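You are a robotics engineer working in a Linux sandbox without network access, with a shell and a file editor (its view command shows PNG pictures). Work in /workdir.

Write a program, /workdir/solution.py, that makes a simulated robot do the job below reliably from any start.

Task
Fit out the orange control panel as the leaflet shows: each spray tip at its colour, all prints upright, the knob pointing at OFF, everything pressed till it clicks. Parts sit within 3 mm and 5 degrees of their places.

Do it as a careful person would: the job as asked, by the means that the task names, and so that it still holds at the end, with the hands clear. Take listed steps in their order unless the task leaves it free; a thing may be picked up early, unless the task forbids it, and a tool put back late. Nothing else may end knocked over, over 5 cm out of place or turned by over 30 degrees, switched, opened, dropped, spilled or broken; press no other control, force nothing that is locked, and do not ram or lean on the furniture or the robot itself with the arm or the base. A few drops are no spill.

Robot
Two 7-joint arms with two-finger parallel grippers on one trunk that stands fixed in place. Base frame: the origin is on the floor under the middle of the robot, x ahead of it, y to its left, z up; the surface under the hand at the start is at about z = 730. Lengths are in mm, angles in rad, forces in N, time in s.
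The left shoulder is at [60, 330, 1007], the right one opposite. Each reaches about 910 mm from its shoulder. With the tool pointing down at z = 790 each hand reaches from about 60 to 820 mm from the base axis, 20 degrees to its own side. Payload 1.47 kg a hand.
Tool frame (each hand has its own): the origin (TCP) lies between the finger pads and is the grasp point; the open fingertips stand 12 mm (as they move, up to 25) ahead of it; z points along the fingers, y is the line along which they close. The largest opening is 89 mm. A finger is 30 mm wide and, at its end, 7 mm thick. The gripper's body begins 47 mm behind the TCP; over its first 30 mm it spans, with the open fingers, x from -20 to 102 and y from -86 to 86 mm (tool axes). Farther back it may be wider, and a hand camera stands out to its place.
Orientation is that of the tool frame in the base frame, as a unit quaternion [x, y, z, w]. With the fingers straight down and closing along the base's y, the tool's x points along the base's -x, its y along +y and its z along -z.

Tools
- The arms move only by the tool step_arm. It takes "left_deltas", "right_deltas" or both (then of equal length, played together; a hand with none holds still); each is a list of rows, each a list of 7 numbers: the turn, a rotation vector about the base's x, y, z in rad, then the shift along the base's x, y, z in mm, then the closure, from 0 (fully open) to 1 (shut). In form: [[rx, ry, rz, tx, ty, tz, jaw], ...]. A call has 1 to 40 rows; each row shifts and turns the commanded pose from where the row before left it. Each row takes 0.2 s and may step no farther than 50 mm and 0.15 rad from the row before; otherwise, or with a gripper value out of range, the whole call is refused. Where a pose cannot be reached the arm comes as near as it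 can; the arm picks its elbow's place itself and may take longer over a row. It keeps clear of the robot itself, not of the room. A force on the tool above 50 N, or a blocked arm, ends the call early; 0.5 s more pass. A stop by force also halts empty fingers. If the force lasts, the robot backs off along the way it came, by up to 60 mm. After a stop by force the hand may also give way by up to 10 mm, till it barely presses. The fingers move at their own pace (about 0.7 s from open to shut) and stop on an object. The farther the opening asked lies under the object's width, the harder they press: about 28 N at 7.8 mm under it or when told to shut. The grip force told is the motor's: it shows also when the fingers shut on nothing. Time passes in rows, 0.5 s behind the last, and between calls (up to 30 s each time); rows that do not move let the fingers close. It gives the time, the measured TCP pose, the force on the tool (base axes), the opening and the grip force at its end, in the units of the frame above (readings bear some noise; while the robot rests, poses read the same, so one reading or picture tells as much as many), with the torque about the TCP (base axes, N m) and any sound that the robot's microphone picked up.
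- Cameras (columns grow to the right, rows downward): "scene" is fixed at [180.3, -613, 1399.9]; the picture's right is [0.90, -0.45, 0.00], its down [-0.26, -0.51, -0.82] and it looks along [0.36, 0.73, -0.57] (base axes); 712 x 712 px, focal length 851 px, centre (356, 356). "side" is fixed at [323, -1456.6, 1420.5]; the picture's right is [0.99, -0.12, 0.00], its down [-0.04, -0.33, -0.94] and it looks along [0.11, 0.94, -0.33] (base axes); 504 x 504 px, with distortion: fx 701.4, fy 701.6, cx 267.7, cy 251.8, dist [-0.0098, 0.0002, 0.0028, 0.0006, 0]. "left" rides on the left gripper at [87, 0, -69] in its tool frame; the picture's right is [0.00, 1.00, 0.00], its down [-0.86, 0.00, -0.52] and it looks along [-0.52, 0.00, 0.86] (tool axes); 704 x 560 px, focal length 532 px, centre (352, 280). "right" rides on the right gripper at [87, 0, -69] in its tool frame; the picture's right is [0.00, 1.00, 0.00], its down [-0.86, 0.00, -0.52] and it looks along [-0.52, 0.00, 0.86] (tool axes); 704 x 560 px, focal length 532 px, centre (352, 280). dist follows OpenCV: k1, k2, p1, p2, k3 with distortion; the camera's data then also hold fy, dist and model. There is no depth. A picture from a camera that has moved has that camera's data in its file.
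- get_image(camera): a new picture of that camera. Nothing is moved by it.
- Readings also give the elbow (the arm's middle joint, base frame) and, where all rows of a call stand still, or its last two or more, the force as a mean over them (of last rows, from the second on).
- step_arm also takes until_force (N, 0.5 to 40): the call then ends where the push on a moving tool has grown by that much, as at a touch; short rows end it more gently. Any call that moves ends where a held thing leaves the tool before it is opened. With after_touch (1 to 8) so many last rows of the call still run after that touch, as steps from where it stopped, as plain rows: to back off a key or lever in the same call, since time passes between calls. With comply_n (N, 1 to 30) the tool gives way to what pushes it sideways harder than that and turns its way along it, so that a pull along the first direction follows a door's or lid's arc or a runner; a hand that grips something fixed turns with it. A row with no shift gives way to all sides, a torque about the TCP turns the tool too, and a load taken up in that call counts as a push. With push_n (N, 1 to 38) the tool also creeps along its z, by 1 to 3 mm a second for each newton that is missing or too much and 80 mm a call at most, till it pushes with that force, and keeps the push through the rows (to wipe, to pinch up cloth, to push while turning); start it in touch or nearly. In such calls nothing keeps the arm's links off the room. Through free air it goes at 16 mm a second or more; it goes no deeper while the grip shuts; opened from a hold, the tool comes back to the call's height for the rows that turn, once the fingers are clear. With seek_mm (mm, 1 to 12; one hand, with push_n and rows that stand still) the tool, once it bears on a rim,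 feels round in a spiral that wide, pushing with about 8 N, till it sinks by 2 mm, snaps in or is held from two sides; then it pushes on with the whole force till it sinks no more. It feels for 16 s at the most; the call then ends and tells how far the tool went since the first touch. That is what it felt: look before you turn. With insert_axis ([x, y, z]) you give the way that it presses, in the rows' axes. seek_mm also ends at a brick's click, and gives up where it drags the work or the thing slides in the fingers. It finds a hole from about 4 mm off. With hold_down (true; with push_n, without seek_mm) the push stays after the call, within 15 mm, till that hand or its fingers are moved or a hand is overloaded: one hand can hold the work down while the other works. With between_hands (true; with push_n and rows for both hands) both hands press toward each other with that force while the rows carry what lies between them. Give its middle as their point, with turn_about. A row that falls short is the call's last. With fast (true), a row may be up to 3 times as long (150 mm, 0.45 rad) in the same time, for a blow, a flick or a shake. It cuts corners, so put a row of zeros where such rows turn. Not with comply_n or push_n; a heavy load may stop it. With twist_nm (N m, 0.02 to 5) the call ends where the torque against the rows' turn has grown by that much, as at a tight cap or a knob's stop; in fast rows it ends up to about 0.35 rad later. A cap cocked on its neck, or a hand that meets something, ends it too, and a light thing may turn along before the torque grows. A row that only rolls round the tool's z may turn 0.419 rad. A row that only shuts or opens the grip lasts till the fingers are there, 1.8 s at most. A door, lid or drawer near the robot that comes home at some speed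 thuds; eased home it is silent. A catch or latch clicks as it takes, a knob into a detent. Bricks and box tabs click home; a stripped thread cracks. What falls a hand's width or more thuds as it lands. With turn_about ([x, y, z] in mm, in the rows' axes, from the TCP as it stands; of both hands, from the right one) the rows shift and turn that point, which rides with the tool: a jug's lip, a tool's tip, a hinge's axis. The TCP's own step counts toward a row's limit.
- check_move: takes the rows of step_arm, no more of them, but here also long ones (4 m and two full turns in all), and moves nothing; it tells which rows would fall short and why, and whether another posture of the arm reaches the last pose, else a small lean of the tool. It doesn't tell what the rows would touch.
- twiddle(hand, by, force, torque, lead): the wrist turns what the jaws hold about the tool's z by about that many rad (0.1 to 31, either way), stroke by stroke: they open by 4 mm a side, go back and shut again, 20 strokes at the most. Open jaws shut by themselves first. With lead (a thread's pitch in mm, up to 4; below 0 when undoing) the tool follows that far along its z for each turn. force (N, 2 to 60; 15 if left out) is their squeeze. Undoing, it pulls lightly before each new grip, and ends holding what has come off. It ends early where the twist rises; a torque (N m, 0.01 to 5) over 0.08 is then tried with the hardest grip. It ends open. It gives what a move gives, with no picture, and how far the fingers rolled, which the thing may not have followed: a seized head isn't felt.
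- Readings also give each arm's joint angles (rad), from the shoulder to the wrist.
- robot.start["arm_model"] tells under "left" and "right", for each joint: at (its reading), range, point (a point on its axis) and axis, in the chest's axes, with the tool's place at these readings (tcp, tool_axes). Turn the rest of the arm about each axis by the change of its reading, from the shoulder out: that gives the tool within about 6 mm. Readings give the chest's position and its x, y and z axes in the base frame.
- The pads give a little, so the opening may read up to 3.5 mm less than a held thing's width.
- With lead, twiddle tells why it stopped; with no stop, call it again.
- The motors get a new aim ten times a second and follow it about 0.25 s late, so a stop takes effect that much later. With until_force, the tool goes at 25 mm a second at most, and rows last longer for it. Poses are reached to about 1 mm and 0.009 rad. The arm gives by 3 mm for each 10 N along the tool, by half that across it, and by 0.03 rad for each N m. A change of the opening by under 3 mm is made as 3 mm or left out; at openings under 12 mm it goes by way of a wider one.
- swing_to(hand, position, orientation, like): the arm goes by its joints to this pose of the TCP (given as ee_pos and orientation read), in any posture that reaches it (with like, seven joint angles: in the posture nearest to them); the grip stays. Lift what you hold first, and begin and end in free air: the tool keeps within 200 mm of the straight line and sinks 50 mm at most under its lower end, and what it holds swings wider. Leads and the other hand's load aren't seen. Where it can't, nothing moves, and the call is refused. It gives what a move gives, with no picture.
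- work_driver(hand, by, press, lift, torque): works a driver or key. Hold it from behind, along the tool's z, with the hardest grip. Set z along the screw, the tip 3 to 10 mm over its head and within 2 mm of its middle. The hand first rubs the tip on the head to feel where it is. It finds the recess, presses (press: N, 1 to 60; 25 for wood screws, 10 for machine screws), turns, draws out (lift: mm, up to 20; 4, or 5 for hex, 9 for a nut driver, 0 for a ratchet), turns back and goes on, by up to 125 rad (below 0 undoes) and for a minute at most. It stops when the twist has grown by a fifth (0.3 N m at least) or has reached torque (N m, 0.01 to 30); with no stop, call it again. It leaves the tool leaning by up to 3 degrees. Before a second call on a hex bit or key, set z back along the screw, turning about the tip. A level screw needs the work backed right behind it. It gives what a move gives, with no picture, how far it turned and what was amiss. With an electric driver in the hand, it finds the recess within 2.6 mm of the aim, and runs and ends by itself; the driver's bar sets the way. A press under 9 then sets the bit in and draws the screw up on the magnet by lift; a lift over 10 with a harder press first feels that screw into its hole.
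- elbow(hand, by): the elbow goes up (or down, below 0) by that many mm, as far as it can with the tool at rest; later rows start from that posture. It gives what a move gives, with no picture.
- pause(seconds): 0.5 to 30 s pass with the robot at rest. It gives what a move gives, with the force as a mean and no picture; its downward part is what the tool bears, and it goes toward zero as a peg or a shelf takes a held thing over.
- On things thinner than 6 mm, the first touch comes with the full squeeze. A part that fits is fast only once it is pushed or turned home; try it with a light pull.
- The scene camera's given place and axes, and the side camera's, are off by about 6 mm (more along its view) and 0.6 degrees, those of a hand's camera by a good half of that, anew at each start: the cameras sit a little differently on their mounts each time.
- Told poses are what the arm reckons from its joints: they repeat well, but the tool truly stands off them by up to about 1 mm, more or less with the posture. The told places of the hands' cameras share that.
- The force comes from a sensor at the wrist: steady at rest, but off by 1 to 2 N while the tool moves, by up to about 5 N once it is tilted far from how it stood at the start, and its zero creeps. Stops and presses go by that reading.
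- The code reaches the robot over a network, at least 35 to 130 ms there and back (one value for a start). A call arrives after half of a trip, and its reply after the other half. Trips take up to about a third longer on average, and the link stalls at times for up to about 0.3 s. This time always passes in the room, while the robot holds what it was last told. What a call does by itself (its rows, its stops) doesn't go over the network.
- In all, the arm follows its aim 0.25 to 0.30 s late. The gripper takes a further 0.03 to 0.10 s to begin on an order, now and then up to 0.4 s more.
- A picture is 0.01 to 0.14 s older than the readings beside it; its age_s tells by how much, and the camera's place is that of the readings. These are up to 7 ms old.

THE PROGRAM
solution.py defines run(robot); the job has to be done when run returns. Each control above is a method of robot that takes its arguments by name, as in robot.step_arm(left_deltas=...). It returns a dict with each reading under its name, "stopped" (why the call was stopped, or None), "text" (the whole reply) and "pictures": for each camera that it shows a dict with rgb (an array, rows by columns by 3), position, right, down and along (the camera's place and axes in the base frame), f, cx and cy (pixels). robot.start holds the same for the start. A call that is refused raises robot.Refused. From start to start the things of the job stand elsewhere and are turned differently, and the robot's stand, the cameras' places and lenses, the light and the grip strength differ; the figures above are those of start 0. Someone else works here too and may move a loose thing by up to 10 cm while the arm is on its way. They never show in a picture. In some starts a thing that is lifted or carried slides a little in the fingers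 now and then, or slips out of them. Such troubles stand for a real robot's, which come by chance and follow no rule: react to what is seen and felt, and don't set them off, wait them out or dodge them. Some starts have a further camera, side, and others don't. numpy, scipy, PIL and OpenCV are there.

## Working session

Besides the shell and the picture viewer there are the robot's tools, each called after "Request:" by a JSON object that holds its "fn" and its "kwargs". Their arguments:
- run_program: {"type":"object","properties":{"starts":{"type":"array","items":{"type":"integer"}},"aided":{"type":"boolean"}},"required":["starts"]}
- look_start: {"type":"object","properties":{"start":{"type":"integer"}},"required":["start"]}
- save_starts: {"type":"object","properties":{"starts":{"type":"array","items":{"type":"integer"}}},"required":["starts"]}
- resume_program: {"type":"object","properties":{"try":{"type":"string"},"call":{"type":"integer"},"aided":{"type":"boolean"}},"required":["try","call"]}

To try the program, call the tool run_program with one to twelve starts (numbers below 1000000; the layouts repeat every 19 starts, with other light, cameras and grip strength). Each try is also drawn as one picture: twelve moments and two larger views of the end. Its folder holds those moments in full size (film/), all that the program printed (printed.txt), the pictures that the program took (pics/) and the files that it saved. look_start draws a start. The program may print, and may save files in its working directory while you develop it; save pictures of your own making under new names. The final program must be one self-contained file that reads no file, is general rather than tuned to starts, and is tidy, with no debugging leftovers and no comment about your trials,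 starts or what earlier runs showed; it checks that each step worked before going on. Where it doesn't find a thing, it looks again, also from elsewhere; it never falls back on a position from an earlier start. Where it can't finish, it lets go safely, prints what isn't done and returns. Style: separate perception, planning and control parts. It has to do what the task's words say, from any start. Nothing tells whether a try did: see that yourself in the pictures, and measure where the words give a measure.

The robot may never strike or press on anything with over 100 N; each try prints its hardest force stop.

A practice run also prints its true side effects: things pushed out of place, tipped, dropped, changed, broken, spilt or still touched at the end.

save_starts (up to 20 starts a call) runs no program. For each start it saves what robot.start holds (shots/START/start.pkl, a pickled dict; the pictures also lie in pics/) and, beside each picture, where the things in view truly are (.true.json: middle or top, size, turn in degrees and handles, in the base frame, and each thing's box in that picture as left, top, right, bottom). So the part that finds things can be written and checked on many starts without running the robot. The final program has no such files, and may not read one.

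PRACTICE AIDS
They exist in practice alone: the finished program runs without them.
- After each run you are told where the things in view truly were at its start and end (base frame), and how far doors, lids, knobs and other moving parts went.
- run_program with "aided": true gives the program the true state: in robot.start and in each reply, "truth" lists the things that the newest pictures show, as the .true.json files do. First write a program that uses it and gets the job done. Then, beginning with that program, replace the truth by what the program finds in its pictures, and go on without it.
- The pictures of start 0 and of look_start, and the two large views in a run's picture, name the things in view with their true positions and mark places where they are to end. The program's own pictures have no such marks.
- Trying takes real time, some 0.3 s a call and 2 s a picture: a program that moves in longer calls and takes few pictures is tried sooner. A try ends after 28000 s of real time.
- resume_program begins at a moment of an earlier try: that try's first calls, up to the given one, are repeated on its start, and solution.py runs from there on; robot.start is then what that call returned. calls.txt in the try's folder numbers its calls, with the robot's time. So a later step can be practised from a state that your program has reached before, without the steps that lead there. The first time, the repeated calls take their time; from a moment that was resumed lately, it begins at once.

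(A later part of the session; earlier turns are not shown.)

```bash
cd /workdir && ls src dev && wc -l src/*.py && cat src/45_room.py src/70_scout.py
```

```text
dev:
base.py
check.py
collect.py
drops.py
edit.py
exp.py
final.py
fitdim.py
kin0.py
lib.py
notes.py
t16.py
tools.py

src:
10_geometry.py
20_things.py
30_views.py
32_calib.py
33_mosaic.py
34_search.py
35_prints.py
36_close.py
38_bench.py
40_kinematics.py
45_room.py
47_grasps.py
60_control.py
70_scout.py
80_job.py
    98 src/10_geometry.py
   308 src/20_things.py
   223 src/30_views.py
    26 src/32_calib.py
    34 src/33_mosaic.py
   205 src/34_search.py
    93 src/35_prints.py
   109 src/36_close.py
   184 src/38_bench.py
   109 src/40_kinematics.py
   161 src/45_room.py
   353 src/47_grasps.py
   210 src/60_control.py
   144 src/70_scout.py
   370 src/80_job.py
  2627 total
@dataclass
class Solid:
    """A box, or a cylinder along z, centred on its pose."""
    pose: np.ndarray
    half: tuple
    is_round: bool = False

    def distance(self, points):
        local = (points - self.pose[:3, 3]) @ self.pose[:3, :3]
        if self.is_round:
            out = np.stack([np.hypot(local[..., 0], local[..., 1]) - self.half[0],
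                            np.abs(local[..., 2]) - self.half[2]], -1)
        else:
            out = np.abs(local) - self.half
        return np.linalg.norm(np.maximum(out, 0), axis=-1) + np.minimum(out.max(-1), 0)


@dataclass
class Room:
    """The wall at the left and the leaflets at the back. Until they are seen, they are taken to be close."""
    wall_y: float = 490.0
    leaflets: list = field(default_factory=lambda: [shift(710, y, TABLE_Z) for y in (-400, 0, 400)])

    def distance(self, points):
        nearest = self.wall_y - points[..., 1]
        for leaflet in self.leaflets:
            x, y, z = np.moveaxis(carry(inverse(leaflet), points), -1, 0)
            ahead = z * np.sin(LEAFLET_LEAN) - x * np.cos(LEAFLET_LEAN)
            beside, above = np.abs(y) - LEAFLET_WIDTH / 2 - 5, z - LEAFLET_HEIGHT
            nearest = np.minimum(nearest, np.maximum.reduce([ahead, beside, above]))
        return nearest


def spread(poses, points):
    """The points of a frame at each of several poses."""
    return np.einsum("nij,pj->npi", poses[:, :3, :3], points) + poses[:, None, :3, 3]


def clearance(points, solids, within):
    """For each row of points, the least distance to any of the solids, up to `within`."""
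    least = np.full(points.shape[:2], float(within))
    low = points[..., 2] < TABLE_Z + Clutter.TALLEST + within
    if low.any():
        points = points[low]
        centre = points.mean(0)
        extent = np.linalg.norm(points - centre, axis=1).max() + within
        for solid in solids:
            if solid.distance(centre[None])[0] < extent:
                least[low] = np.minimum(least[low], solid.distance(points))
    return least.min(1)


class ArmPlanner:
    """Postures and joint-space routes of one arm that keep off the room and the other arm."""

    ARM_MARGIN = 12.0
    WANTED_GAPS = (6, 25, 115, 20, 30)
    HAND = np.vstack(gripper_points(FULL_OPENING))[::5]

    def __init__(self, kinematics, room):
        self.kin = kinematics
        self.room = room
        side = np.sign(kinematics.shoulder[1])
        self.rest_pose = shift(340, 300 if side > 0 else -400, 1050) @ turn(z=-1.3 * side) @ TOOL_DOWN
        self.rest_posture = self.kin.solve(self.rest_pose[None], self.kin.seeds(self.rest_pose[None], 0.0))[0][0]
        self.parked_arm = None

    def arm_room(self, q):
        centres, radii = self.kin.balls(q)
        return (np.minimum(self.room.distance(centres), centres[..., 2] - TABLE_Z - 45) - radii).min(1)

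    def strain(self, q):
        """A cost for postures that are swivelled, stretched or close to the room."""
        return 0.15 * np.abs(q[:, 2]) + 0.3 * (1.0 - q[:, 3]).clip(0) + 0.3 * (1 - self.arm_room(q) / 50).clip(0)

    def postures(self, poses, leads=()):
        """The best posture for each pose, and whether it holds also at the pose's leads (shifted poses)."""
        poses = np.asarray(poses, float).reshape(-1, 4, 4)
        best, found = np.zeros((len(poses), 7)), np.zeros(len(poses), bool)
        knuckle = poses[:, :3, 3] - 247 * poses[:, :3, 2]
        open_ = np.linalg.norm(knuckle - self.kin.shoulder, axis=1) < 715
        for swivel in self.kin.SWIVELS:
            rows = np.flatnonzero(open_ & ~found)
            if not len(rows):
                break
            q, good = self.kin.solve(poses[rows], self.kin.seeds(poses[rows], swivel))
            good &= self.arm_room(q) > self.ARM_MARGIN
            if self.parked_arm and good.any():
                good[good] = (self.gaps(q[good], self.parked_arm)[:, 3:] > self.WANTED_GAPS[3:]).all(1)
            for lead in leads:
                if good.any():
                    there, fine = self.kin.solve(lead[rows[good]], q[good], rounds=10)
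                    smooth = np.abs(there - q[good]).max(1) < 0.9
                    good[good] = fine & smooth & (self.arm_room(there) > self.ARM_MARGIN)
            best[rows[good]], found[rows[good]] = q[good], True
        return best, found

    def gaps(self, q, other):
        """For rows of joint angles: how far arm and hand keep off the room, the table and the other arm."""
        hand = spread(self.kin.forward(q)[0], self.HAND)
        centres, radii = self.kin.balls(q)
        apart = np.linalg.norm(centres[:, :, None] - other[0], axis=-1) - radii[:, None] - other[1]
        hand_apart = np.linalg.norm(hand[:, :, None] - other[0], axis=-1) - other[1]
        return np.stack([self.arm_room(q), self.room.distance(hand).min(1), hand[..., 2].min(1) - TABLE_Z,
                         apart.min((1, 2)), hand_apart.min((1, 2))], 1)

    def straightened(self, start, end, legs):
        """Postures from start to end whose tool keeps near the straight line, or None."""
        guesses = np.linspace(start, end, legs + 1)
        poses = self.kin.forward(guesses)[0]
        for pose, share in zip(poses[1:-1], np.arange(1, legs) / legs):
            wanted = poses[0] * (1 - share) + poses[-1] * share
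            pose[:3, :3] = swing_onto(pose[:3, 2], wanted[:3, 2]) @ pose[:3, :3]
            pose[:3, 3] = wanted[:3, 3]
        q, good = self.kin.solve(poses[1:-1], guesses[1:-1], keep_swivel=False)
        return [*q, end] if good.all() else None

    def route(self, start, end, other):
        """Postures to swing through from start to end, or None. `other` is the other arm as (centres, radii)."""
        wanted = np.minimum(self.WANTED_GAPS, self.gaps(np.array([start, end]), other).min(0) - 4)

        def free(a, b):
            return (self.gaps(np.linspace(a, b, 25), other) >= wanted).all()

        if free(start, end):
            return [end]
        for legs in (2, 4):
            stops = self.straightened(start, end, legs)
            if stops and all(free(a, b) for a, b in zip([start] + stops, stops)):
                return stops
        ends = self.kin.forward(np.array([start, end]))[0][:, :3, 3]
        spots = [(min(p[0], 520), np.clip(p[1], -400, self.room.wall_y - 220), 1000) for p in (ends.mean(0), *ends)]
        q, found = self.postures([moved(turn(z=yaw) @ TOOL_DOWN, spot) for spot in spots + [self.rest_pose[:3, 3]]
                                  for yaw in np.arange(-3, 3.1, 0.75)])
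        q = sorted(q[found], key=lambda via: np.abs(via - start).max() + np.abs(via - end).max())
        firsts, lasts = [via for via in q if free(start, via)], [via for via in q if free(via, end)]
        for first, last in sorted(itertools.product(firsts, lasts), key=lambda pair: np.abs(pair[0] - pair[1]).max()):
            if first is last:
                return [first, end]
            if free(first, last):
                return [first, last, end]
        return None

    def outline(self, q):
        """The whole arm as (centres, radii), for the other arm to avoid."""
        centres, radii = self.kin.balls(q[None])
        hand = carry(self.kin.pose_at(q), [(20, 0, -100), (0, 0, -20)])
        return np.vstack([centres[0], hand]), np.r_[radii, 100, 70]


def viewing_poses(target, distance, slants, yaws):
    """Tool poses whose camera looks at the target, slanted from the vertical by each of the slants."""
    camera_ahead = CAMERA_MOUNT @ shift(z=distance)
    lean = np.arctan2(-CAMERA_MOUNT[0, 2], CAMERA_MOUNT[2, 2])
    poses = []
    for slant, yaw in itertools.product(slants, yaws):
        tool = turn(z=yaw) @ turn(y=lean - slant) @ TOOL_DOWN
        poses.append(moved(tool, np.asarray(target, float) - (tool @ camera_ahead)[:3, 3]))
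    return np.array(poses)


class Scout:
    """Takes the hand cameras round the bench and keeps what is known of it up to date."""

    YAWS = {"right": (0, 0.4, 0.8, 1.2), "left": (0, 0.9, -0.9, 1.3, -1.3)}
    FIRST_SWEEP = (370, 550, 730), {"right": (-170, 30), "left": (230, 400)}
    OTHER_SWEEP = (300, 460, 640, 800), {"right": (-310, -90), "left": (120, 310, 470)}
    SIDES = ((0, 0.45, 290), (1.57, 0.35, 290), (-1.57, 0.6, 290), (2.6, 0.5, 260), (-2.6, 0.75, 260))

    def __init__(self, hands, bench):
        self.hands, self.bench = hands, bench

    def view_of(self, hand, target, distance, slants, yaws):
        """A picture of the target from the first of the given directions that the hand can take, or None."""
        poses = viewing_poses(target, distance, slants, yaws)
        postures, found = hand.planner.postures(poses)
        outline = spread(poses, hand.planner.HAND)
        found &= (self.bench.room.distance(outline).min(1) > 25) & (outline[..., 2].min(1) > TABLE_Z + 100)
        for k in np.flatnonzero(found):
            if hand.way_to(postures[k]):
                hand.swing(poses[k], postures[k])
                return hand.look()
        return None

    def views_round(self, hand, target, sides=SIDES):
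        """Pictures of the target from several sides, each given as (yaw, slant, distance)."""
        hand.take_over()
        hand.set_opening(FULL_OPENING)
        views = [self.view_of(hand, target, distance, slant + 0.15 * np.arange(4), yaw + np.array([0, 0.4, -0.4]))
                 for yaw, slant, distance in sides]
        return list(filter(None, views))

    def sweep(self, xs, rows):
        """Pictures of the whole bench from above."""
        views = []
        for name, hand in sorted(self.hands.items(), key=lambda entry: (entry[1].is_parked, entry[0] == "left")):
            hand.take_over()
            hand.set_opening(FULL_OPENING)
            targets = [(x, y, TABLE_Z + 10) for k, y in enumerate(rows[name]) for x in xs[::(-1) ** k]]
            own = [self.view_of(hand, target, 340, (0, 0.2, 0.4, 0.55, 0.7), self.YAWS[name]) for target in targets]
            own = list(filter(None, own))
            if own and not hand.camera.tint.any():
                learn_tint(hand.camera, own)
            views += own
        if not views:
            raise Setback("no hand can get a view of the bench")
        return views

    def place_panel(self, views):
        pose, score = find_slab(PANEL, views)
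        note('slab', score, pose[:3, 3], np.degrees(heading(pose)))
        if score < 0.3:
            raise Setback("the panel wasn't found")
        self.bench.panel = pose

    def place_rack(self, views):
        pose, score = find_slab(RACK, views)
        note('rack', score, pose[:3, 3], np.degrees(heading(pose)))
        self.bench.rack = pose if score > 0.25 else self.bench.rack

    def panel_fits(self, views):
        """The views that show the panel well, each as (view, fit)."""
        shape, freedom = Assembly(self.bench.fitted_panel()), (5, 5, 5, 0.01, 0.01, 0.02)
        guesses = [self.bench.panel @ shift(z=height) for height in (-6, 0, 6)]
        fits = [fit_edges(shape, best_fit(PANEL, guesses, [view], 14, freedom)[0], [view], freedom, (7, 5, 3, 2, 1.5))
                for view in views]
        note('fits', [(round(fit.support, 2), fit.count) for fit in fits])
        sightings = [(view, fit) for view, fit in zip(views, fits) if fit.support > 0.5 and fit.count > 300]
        if len(sightings) < 2:
            raise Setback("the panel isn't where it was")
        return sightings

    def calibrate(self, hand):
        """Learn where the hand's camera truly sits, by viewing the panel from several sides. Returns the views."""
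        views = self.views_round(hand, self.bench.panel[:3, 3])
        for _ in range(2):
            hand.camera.mount, self.bench.panel = calibrate_mount(self.panel_fits(views), self.bench.panel)
        return views

    def survey(self):
        """The first look at everything."""
        bench = self.bench
        views = self.sweep(*self.FIRST_SWEEP)
        bench.room.wall_y = find_wall(views) or np.inf
        bench.room.leaflets = find_leaflets(views) or bench.room.leaflets
        self.place_panel(views)
        close = [view for name in ("left", "right") for view in self.calibrate(self.hands[name])]
        self.place_rack(views)
        bench.steps = leaflet_steps(read_labels(bench.panel, close))
        views, bench.loose = views + close, []
        bench.adopt([seen for kind in KINDS for seen in find_laid_out(bench, kind, views)], 0.42)
        self.take_stock(views)
        bench.first_clutter = bench.clutter

    def look_again(self, hand):
        """Look at the place under the hand, where something went wrong, and then at everything."""
        spot = np.r_[hand.pose[:2, 3], TABLE_Z + 10]
        views = self.views_round(hand, spot, self.SIDES[:3]) + self.sweep(*self.FIRST_SWEEP)
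        self.place_panel(views)
        self.place_rack(views)
        views += self.views_round(self.hands["left"], self.bench.panel[:3, 3])
        self.bench.loose = [part for part in self.bench.loose if is_borne_out(part, views)]
        self.take_stock(views)

    def inspect(self, lead):
        """Look at a lead from several sides: the sighting that this gives, or None."""
        views = []
        for hand in sorted(self.hands.values(), key=lambda hand: np.linalg.norm(lead.middle - hand.kin.shoulder)):
            if len(views) < 3:
                views += self.views_round(hand, lead.middle)
        if len(views) < 2:
            return None
        floor = self.bench.floor_under(lead.middle)
        seen = sight_all_round(lead, floor, self.bench.without_known(views, floor))
        note('inspect', lead.kind.name, lead.score, lead.middle, len(views), *([seen.score, seen.middle, 'up%.0f'%np.degrees(np.arccos(seen.pose[2,2].clip(-1,1)))] if seen else []))
        return seen and replace(seen, is_inspected=True)

    def search(self, kind, views, least):
        """Inspect the best leads on a missing kind, until one is surely it; else take the best that is good enough."""
        bench, leads, sightings = self.bench, find_leads(self.bench, kind, views), []
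        while leads and len(sightings) < 3 and kind in bench.missing():
            lead = max(leads, key=bench.promise)
            if bench.merit(lead) < 0.1:
                break
            sightings.append(self.inspect(lead))
            bench.adopt(sightings, 0.42)
            bench.false_leads += [lead] * (kind in bench.missing())
            leads = [other for other in leads if not other.overlaps(lead)]
        bench.adopt(sightings, least)

    def find_missing(self, views, least):
        if kinds := self.bench.missing():
            for kind in kinds:
                self.search(kind, views, least)
            self.bench.map_clutter(views)

    def take_stock(self, views):
        """Map the clutter and find the missing parts, if need be from elsewhere too."""
        self.bench.map_clutter(views)
        self.find_missing(views, 0.33)
        if self.bench.missing():
            views = views + self.sweep(*self.OTHER_SWEEP)
            self.bench.map_clutter(views)
            self.find_missing(views, 0.22)
        note('stock', [(p.kind.name, round(p.score, 2), p.middle.round().tolist()) for p in self.bench.loose], [k.name for k in self.bench.missing()])
```

```bash
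cd /workdir && cat src/40_kinematics.py src/60_control.py
```

```text
# =============================================================================
# Planning
# =============================================================================


def box_points(xs, ys, zs, spacing):
    """Points on the surface of a box."""
    axes = [np.linspace(a, b, max(2, int(np.ceil(abs(b - a) / spacing)) + 1)) for a, b in (xs, ys, zs)]
    grid = np.stack(np.meshgrid(*axes, indexing="ij"), -1)
    skin = np.ones(grid.shape[:3], bool)
    skin[1:-1, 1:-1, 1:-1] = False
    return grid[skin]


@cache
def gripper_points(opening):
    """Outline of a hand in its tool frame: (points on the fingers, points on the rest)."""
    half, tip = opening / 2, fingertip_reach(opening)
    finger = np.vstack([box_points((-15, 15), (half, half + 7), (tip - 36, tip), 5),
                        box_points((-10, 10), (half + 13, half + 13.5), (tip - 36, tip - 13), 6)])
    linkage = np.vstack([box_points((-15, 15), (half, half + 20), (tip - 48, tip - 35), 11),
                         box_points((-10, 10), (half + 20, half + 32), (tip - 62, tip - 48), 12),
                         box_points((-10, 10), (half + 32, half + 44), (tip - 85, tip - 62), 12)])
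    mirror = np.array([1, -1, 1])
    rest = np.vstack([linkage, linkage * mirror,
                      box_points((-28, 28), (-54, 54), (-95, -45), 18),
                      box_points((-38, 38), (-54, 54), (-180, -95), 28),
                      box_points((-60, -30), (-24, 24), (-118, -76), 15),
                      carry(CAMERA_MOUNT, box_points((-16, 16), (-15, 15), (-29, 1), 15)),
                      np.linspace((38, 0, -125), (80, 0, -95), 4)])
    return np.vstack([finger, finger * mirror]), rest


class Kinematics:
    """One arm's joints, from the model that the robot reports."""

    LIMIT_MARGIN = np.array([0.3, 0.2, 0.3, 0.33, 0.4, 0.2, 0.42])
    SWIVELS = (0.0, 0.35, -0.35, 0.75, -0.75)

    def __init__(self, model, chest):
        self.zero = np.array(model["at"], float)
        self.limits = np.array(model["range"], float)
        self.points = np.array(model["point"], float) + chest
        self.axes = unit(model["axis"])
        self.skews = np.array([np.cross(np.eye(3), axis) for axis in self.axes])
        self.tool = frame(Rotation.from_matrix(np.array(model["tool_axes"]).T).as_matrix(),
                          np.array(model["tcp"]) + chest)
        self.shoulder = self.points[0]

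    def forward(self, q):
        """Tool poses, joint points and joint axes for rows of joint angles."""
        rot = np.tile(np.eye(3), (len(q), 1, 1))
        offset = np.zeros((len(q), 3))
        points, axes = [], []
        for i, skew in enumerate(self.skews):
            points.append(rot @ self.points[i] + offset)
            axes.append(rot @ self.axes[i])
            angle = (q[:, i] - self.zero[i])[:, None, None]
            rot = rot @ (np.eye(3) + np.sin(angle) * skew + (1 - np.cos(angle)) * (skew @ skew))
            offset = points[-1] - rot @ self.points[i]
        poses = np.tile(np.eye(4), (len(q), 1, 1))
        poses[:, :3, :3] = rot @ self.tool[:3, :3]
        poses[:, :3, 3] = rot @ self.tool[:3, 3] + offset
        return poses, np.stack(points, 1), np.stack(axes, 1)

    def pose_at(self, posture):
        return self.forward(posture[None])[0][0]

    def solve(self, poses, seeds, rounds=16, keep_swivel=True):
        """Joint angles near the seeds, and whether each is usable. The third joint sets the elbow's swivel."""
        q = np.array(seeds, float)
        for _ in range(rounds):
            now, points, axes = self.forward(q)
            spin = Rotation.from_matrix(poses[:, :3, :3] @ now[:, :3, :3].transpose(0, 2, 1)).as_rotvec()
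            error = np.hstack([(poses[:, :3, 3] - now[:, :3, 3]) / 300, spin])
            if np.abs(error).max() < 2e-4:
                break
            jac = np.concatenate([np.cross(axes, now[:, None, :3, 3] - points) / 300, axes], 2)
            jac[:, 2] *= not keep_swivel
            step = jac @ np.linalg.solve(jac.transpose(0, 2, 1) @ jac + 4e-4 * np.eye(6), error[..., None])
            step = step[..., 0]
            q += step * np.minimum(1, 0.4 / np.abs(step).max(1, keepdims=True).clip(1e-9))
            q[:, 6] = wrap(q[:, 6])
        slack = np.minimum(q - self.limits[:, 0], self.limits[:, 1] - q)
        stretch = np.linalg.norm(points[:, 4] - self.shoulder, axis=1)
        return q, (np.abs(error).max(1) < 2e-3) & (slack > self.LIMIT_MARGIN).all(1) & (stretch < 638)

    def seeds(self, poses, swivel):
        """Elbow-up starting guesses."""
        q = np.tile([0, 0.3, swivel, 1.7, 0, 1.0, 0], (len(poses), 1)).astype(float)
        wrist = poses[:, :3, 3] - 247 * poses[:, :3, 2] - self.shoulder
        q[:, 0] = np.arctan2(wrist[:, 1], wrist[:, 0]) * np.sign(self.axes[0, 2]) - swivel
        now, _, axes = self.forward(q)
        spin = Rotation.from_matrix(poses[:, :3, :3] @ now[:, :3, :3].transpose(0, 2, 1)).as_quat()
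        q[:, 6] = wrap(2 * np.arctan2(spin[:, 2], spin[:, 3]) * np.sign(axes[:, 6, 2]))
        return q

    def balls(self, q):
        """Spheres that enclose the arm from the elbow to the flange: (centres, radii)."""
        poses, points, axes = self.forward(q)
        elbow, wrist, flange = points[:, 3], points[:, 4], poses[:, :3, 3] - 170 * poses[:, :3, 2]
        knuckle = poses[:, :3, 3] - 247 * poses[:, :3, 2]
        near, far = (2 * elbow + wrist) / 3, (elbow + 2 * wrist) / 3
        centres = [elbow - 30 * axes[:, 3], elbow + 65 * axes[:, 3], near + 25 * axes[:, 3],
                   far + 35 * axes[:, 5], wrist + 60 * axes[:, 5], wrist,
                   (wrist + knuckle) / 2, knuckle, (knuckle + flange) / 2, flange]
        return np.stack(centres, 1), np.array([80, 75, 90, 85, 62, 62, 60, 55, 52, 48.0])


# =============================================================================
# Control
# =============================================================================


class Setback(Exception):
    """A step did not work; the job looks again and retries."""


TROUBLES = (Setback, ValueError, cv2.error)


class Hand:
    """One arm with its gripper and camera."""

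    def __init__(self, robot, name, room):
        self.robot, self.name = robot, name
        self.kin = Kinematics(robot.start["arm_model"][name], np.array(robot.start["chest position"], float))
        self.planner = ArmPlanner(self.kin, room)
        self.camera = Camera()
        self.other = None
        self.load = None
        self.closure = 0.0
        self.clicks = 0
        self.read(robot.start)
        self.aim = self.pose.copy()

    def read(self, reply):
        def reading(key):
            return np.array(reply[f"{self.name}_{key}"], float)
        self.pose = frame(Rotation.from_quat(reading("orientation")).as_matrix(), reading("ee_pos"))
        self.joints = reading("joint angles")
        self.force = reading("mean force" if f"{self.name}_mean force" in reply else "wrist_force")
        self.opening = float(reading("opening"))
        self.squeeze = float(reading("gripper_force"))
        self.stopped = reply.get("stopped")
        self.fell_short = "out of reach" in reply["text"]
        heard = str(reply.get("heard"))
        self.clicks += heard.count("snap") + heard.count("click") - heard.count("pop")

    @property
    def has_grip(self):
        return self.squeeze > 3

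    def check_load(self):
        if self.load and not self.has_grip:
            kind, self.load = self.load.kind, None
            raise Setback(f"the {kind.name} slipped out of the fingers")

    def step(self, rows, **options):
        try:
            self.read(self.robot.step_arm(**{f"{self.name}_deltas": rows}, **options))
        except self.robot.Refused as refusal:
            self.aim = self.pose.copy()
            raise Setback(f"a move of the {self.name} hand was refused") from refusal
        if self.stopped or self.fell_short or "push_n" in options:
            self.aim = self.pose.copy()
        self.check_load()

    def rows_to(self, goal, pace):
        spin, way = turn_between(self.aim, goal), goal[:3, 3] - self.aim[:3, 3]
        count = int(np.clip(np.ceil(max(np.linalg.norm(way) / pace, np.linalg.norm(spin) / 0.12)), 1, 38))
        return [[*(spin / count).tolist(), *(way / count).tolist(), self.closure]] * count

    def still(self, count=1):
        return [[0.0] * 6 + [self.closure]] * count

    def line(self, goal, pace=30.0, until_force=None):
        """Go straight to the goal; False if something stopped the hand on the way."""
        rows = self.rows_to(goal, pace)
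        self.aim = goal.copy()
        if until_force:
            self.step(rows, until_force=until_force)
        else:
            self.step(rows + self.still())
        return not self.stopped

    def settle(self, goal, tolerance=0.4, tries=5):
        """Take out what is left between the fingertips and their goal, a little at a time."""
        tips = (0, 0, 25)
        for _ in range(tries):
            miss, spin = carry(goal, tips) - carry(self.pose, tips), turn_between(self.pose, goal)
            if np.linalg.norm(miss * (1, 1, 0.5)) < tolerance and np.linalg.norm(spin) < 0.012:
                break
            self.line(nudged(self.aim, np.r_[0.7 * miss, spin * (np.linalg.norm(spin) > 0.008)]))

    def lower_to(self, goal):
        if not self.line(goal, pace=5.0, until_force=6) and self.pose[2, 3] > goal[2, 3] + 1.5:
            note('met', twist_between(goal, self.pose), self.force)
            raise Setback(f"the {self.name} hand met something on its way down")
        if np.linalg.norm(goal[:3, 3] - self.pose[:3, 3]) > 6:
            raise Setback(f"the {self.name} hand fell short")

    def feel_down(self, depth, force):
        """Go down until something is touched, by `depth` at most."""
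        self.line(moved(self.aim, -depth * UP), pace=1.0, until_force=force)

    def inward(self, pose):
        """The level direction from a pose to the shoulder."""
        return unit((self.kin.shoulder - pose[:3, 3]) * (1, 1, 0))

    def push(self, force, over=None, **options):
        """Push down.

        As the arm gives, it drags the work outward and cocks it. With a point to stay `over`, the tool goes back
        there and leans its push toward the shoulder.
        """
        axis, rows = -UP, self.still(3)
        if over is not None:
            axis = unit(0.27 * self.inward(self.pose) - UP)
            rows[0] = [0.0, 0.0, 0.0, *(over - self.pose[:3, 3])[:2].clip(-2, 2).tolist(), 0.0, self.closure]
        self.step(rows, push_n=force, insert_axis=axis.tolist(), **options)

    def ease_off(self):
        self.rise(0.6 * max(self.force[2], 0))

    def rise(self, height):
        goal = moved(self.aim, height * UP)
        if not self.line(goal):
            self.line(goal)
        self.aim = self.pose.copy()

    def pull_free(self, height):
        """Lift what has just been gripped; False if it is stuck."""
        goal = moved(self.aim, height * UP)
        return any(self.line(goal, pace=5.0, until_force=4) for _ in range(2))

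    def rest(self):
        self.step(self.still(2))

    def set_opening(self, opening):
        self.closure = float(np.clip(1 - (opening - 0.5) / FULL_OPENING, 0, 1)) if opening > 0 else 1.0
        self.step(self.still(2))

    def let_go(self, opening):
        self.load = None
        self.set_opening(opening)

    def leave_below(self):
        """Set what the hand holds, if anything, on whatever lies under it."""
        if self.load:
            self.line(moved(self.aim, (TABLE_Z - self.pose[2, 3]) * UP), pace=5.0, until_force=3)
            self.let_go(self.opening + 10)
            self.get_clear()

    def look(self):
        self.rest()
        return View(self.robot.get_image(camera=self.name)["pictures"][self.name], self.pose, self.opening, self.camera)

    def way_to(self, posture):
        return self.planner.route(self.joints, posture, self.other.planner.outline(self.other.joints))

    def swing_leg(self, posture, goal=None, halvings=3):
        """One swing; where the robot refuses it, the same way in halves."""
        goal = self.kin.pose_at(posture) if goal is None else goal
        try:
            self.read(self.robot.swing_to(hand=self.name, position=goal[:3, 3].tolist(), like=posture.tolist(),
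                                          orientation=Rotation.from_matrix(goal[:3, :3]).as_quat().tolist()))
        except self.robot.Refused as refusal:
            note('refused', halvings, str(refusal), str(self.joints.round(2)), str(posture.round(2)))
            if not halvings:
                raise Setback(f"the {self.name} arm can't swing there") from refusal
            self.swing_leg((self.joints + posture) / 2, None, halvings - 1)
            self.swing_leg(posture, goal, halvings - 1)
        self.aim = self.pose.copy()
        self.check_load()
        if self.stopped:
            raise Setback(f"the {self.name} arm was stopped on its way")

    def swing(self, goal, posture):
        """Go by the joints to a pose in free air, if need be by way of the arm's rest."""
        route = self.way_to(posture)
        if route is None and posture is not self.planner.rest_posture:
            self.park()
            route = self.way_to(posture)
        if route is None:
            raise Setback(f"the {self.name} arm has no clear way")
        for stop in route[:-1]:
            self.swing_leg(stop)
        self.swing_leg(posture, goal)

    def get_clear(self):
        """Go up into free air, and higher still until the arm has a way back to its rest."""
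        if self.pose[2, 3] < TABLE_Z + 130:
            self.rise(TABLE_Z + 150 - self.pose[2, 3])
        for _ in range(3):
            if not self.way_to(self.planner.rest_posture):
                self.rise(60)

    def raise_elbow(self):
        """An elbow that is folded inward goes up, once the wrist has been rolled away from its limit."""
        if abs(self.joints[2]) > 1.5:
            roll = self.joints - [0, 0, 0, 0, 0, 0, 1.3 * np.sign(self.joints[6])]
            self.line(self.kin.pose_at(roll))
            self.read(self.robot.elbow(hand=self.name, by=200))
            upright = np.r_[self.joints[0] + self.joints[2], 0, 0, self.joints[3:]]
            self.swing(self.kin.pose_at(upright), upright)

    @property
    def is_parked(self):
        return np.linalg.norm(self.planner.rest_pose[:3, 3] - self.pose[:3, 3]) < 20

    def park(self):
        if not self.is_parked:
            self.swing(self.planner.rest_pose, self.planner.rest_posture)

    def take_over(self):
        self.other.park()
```

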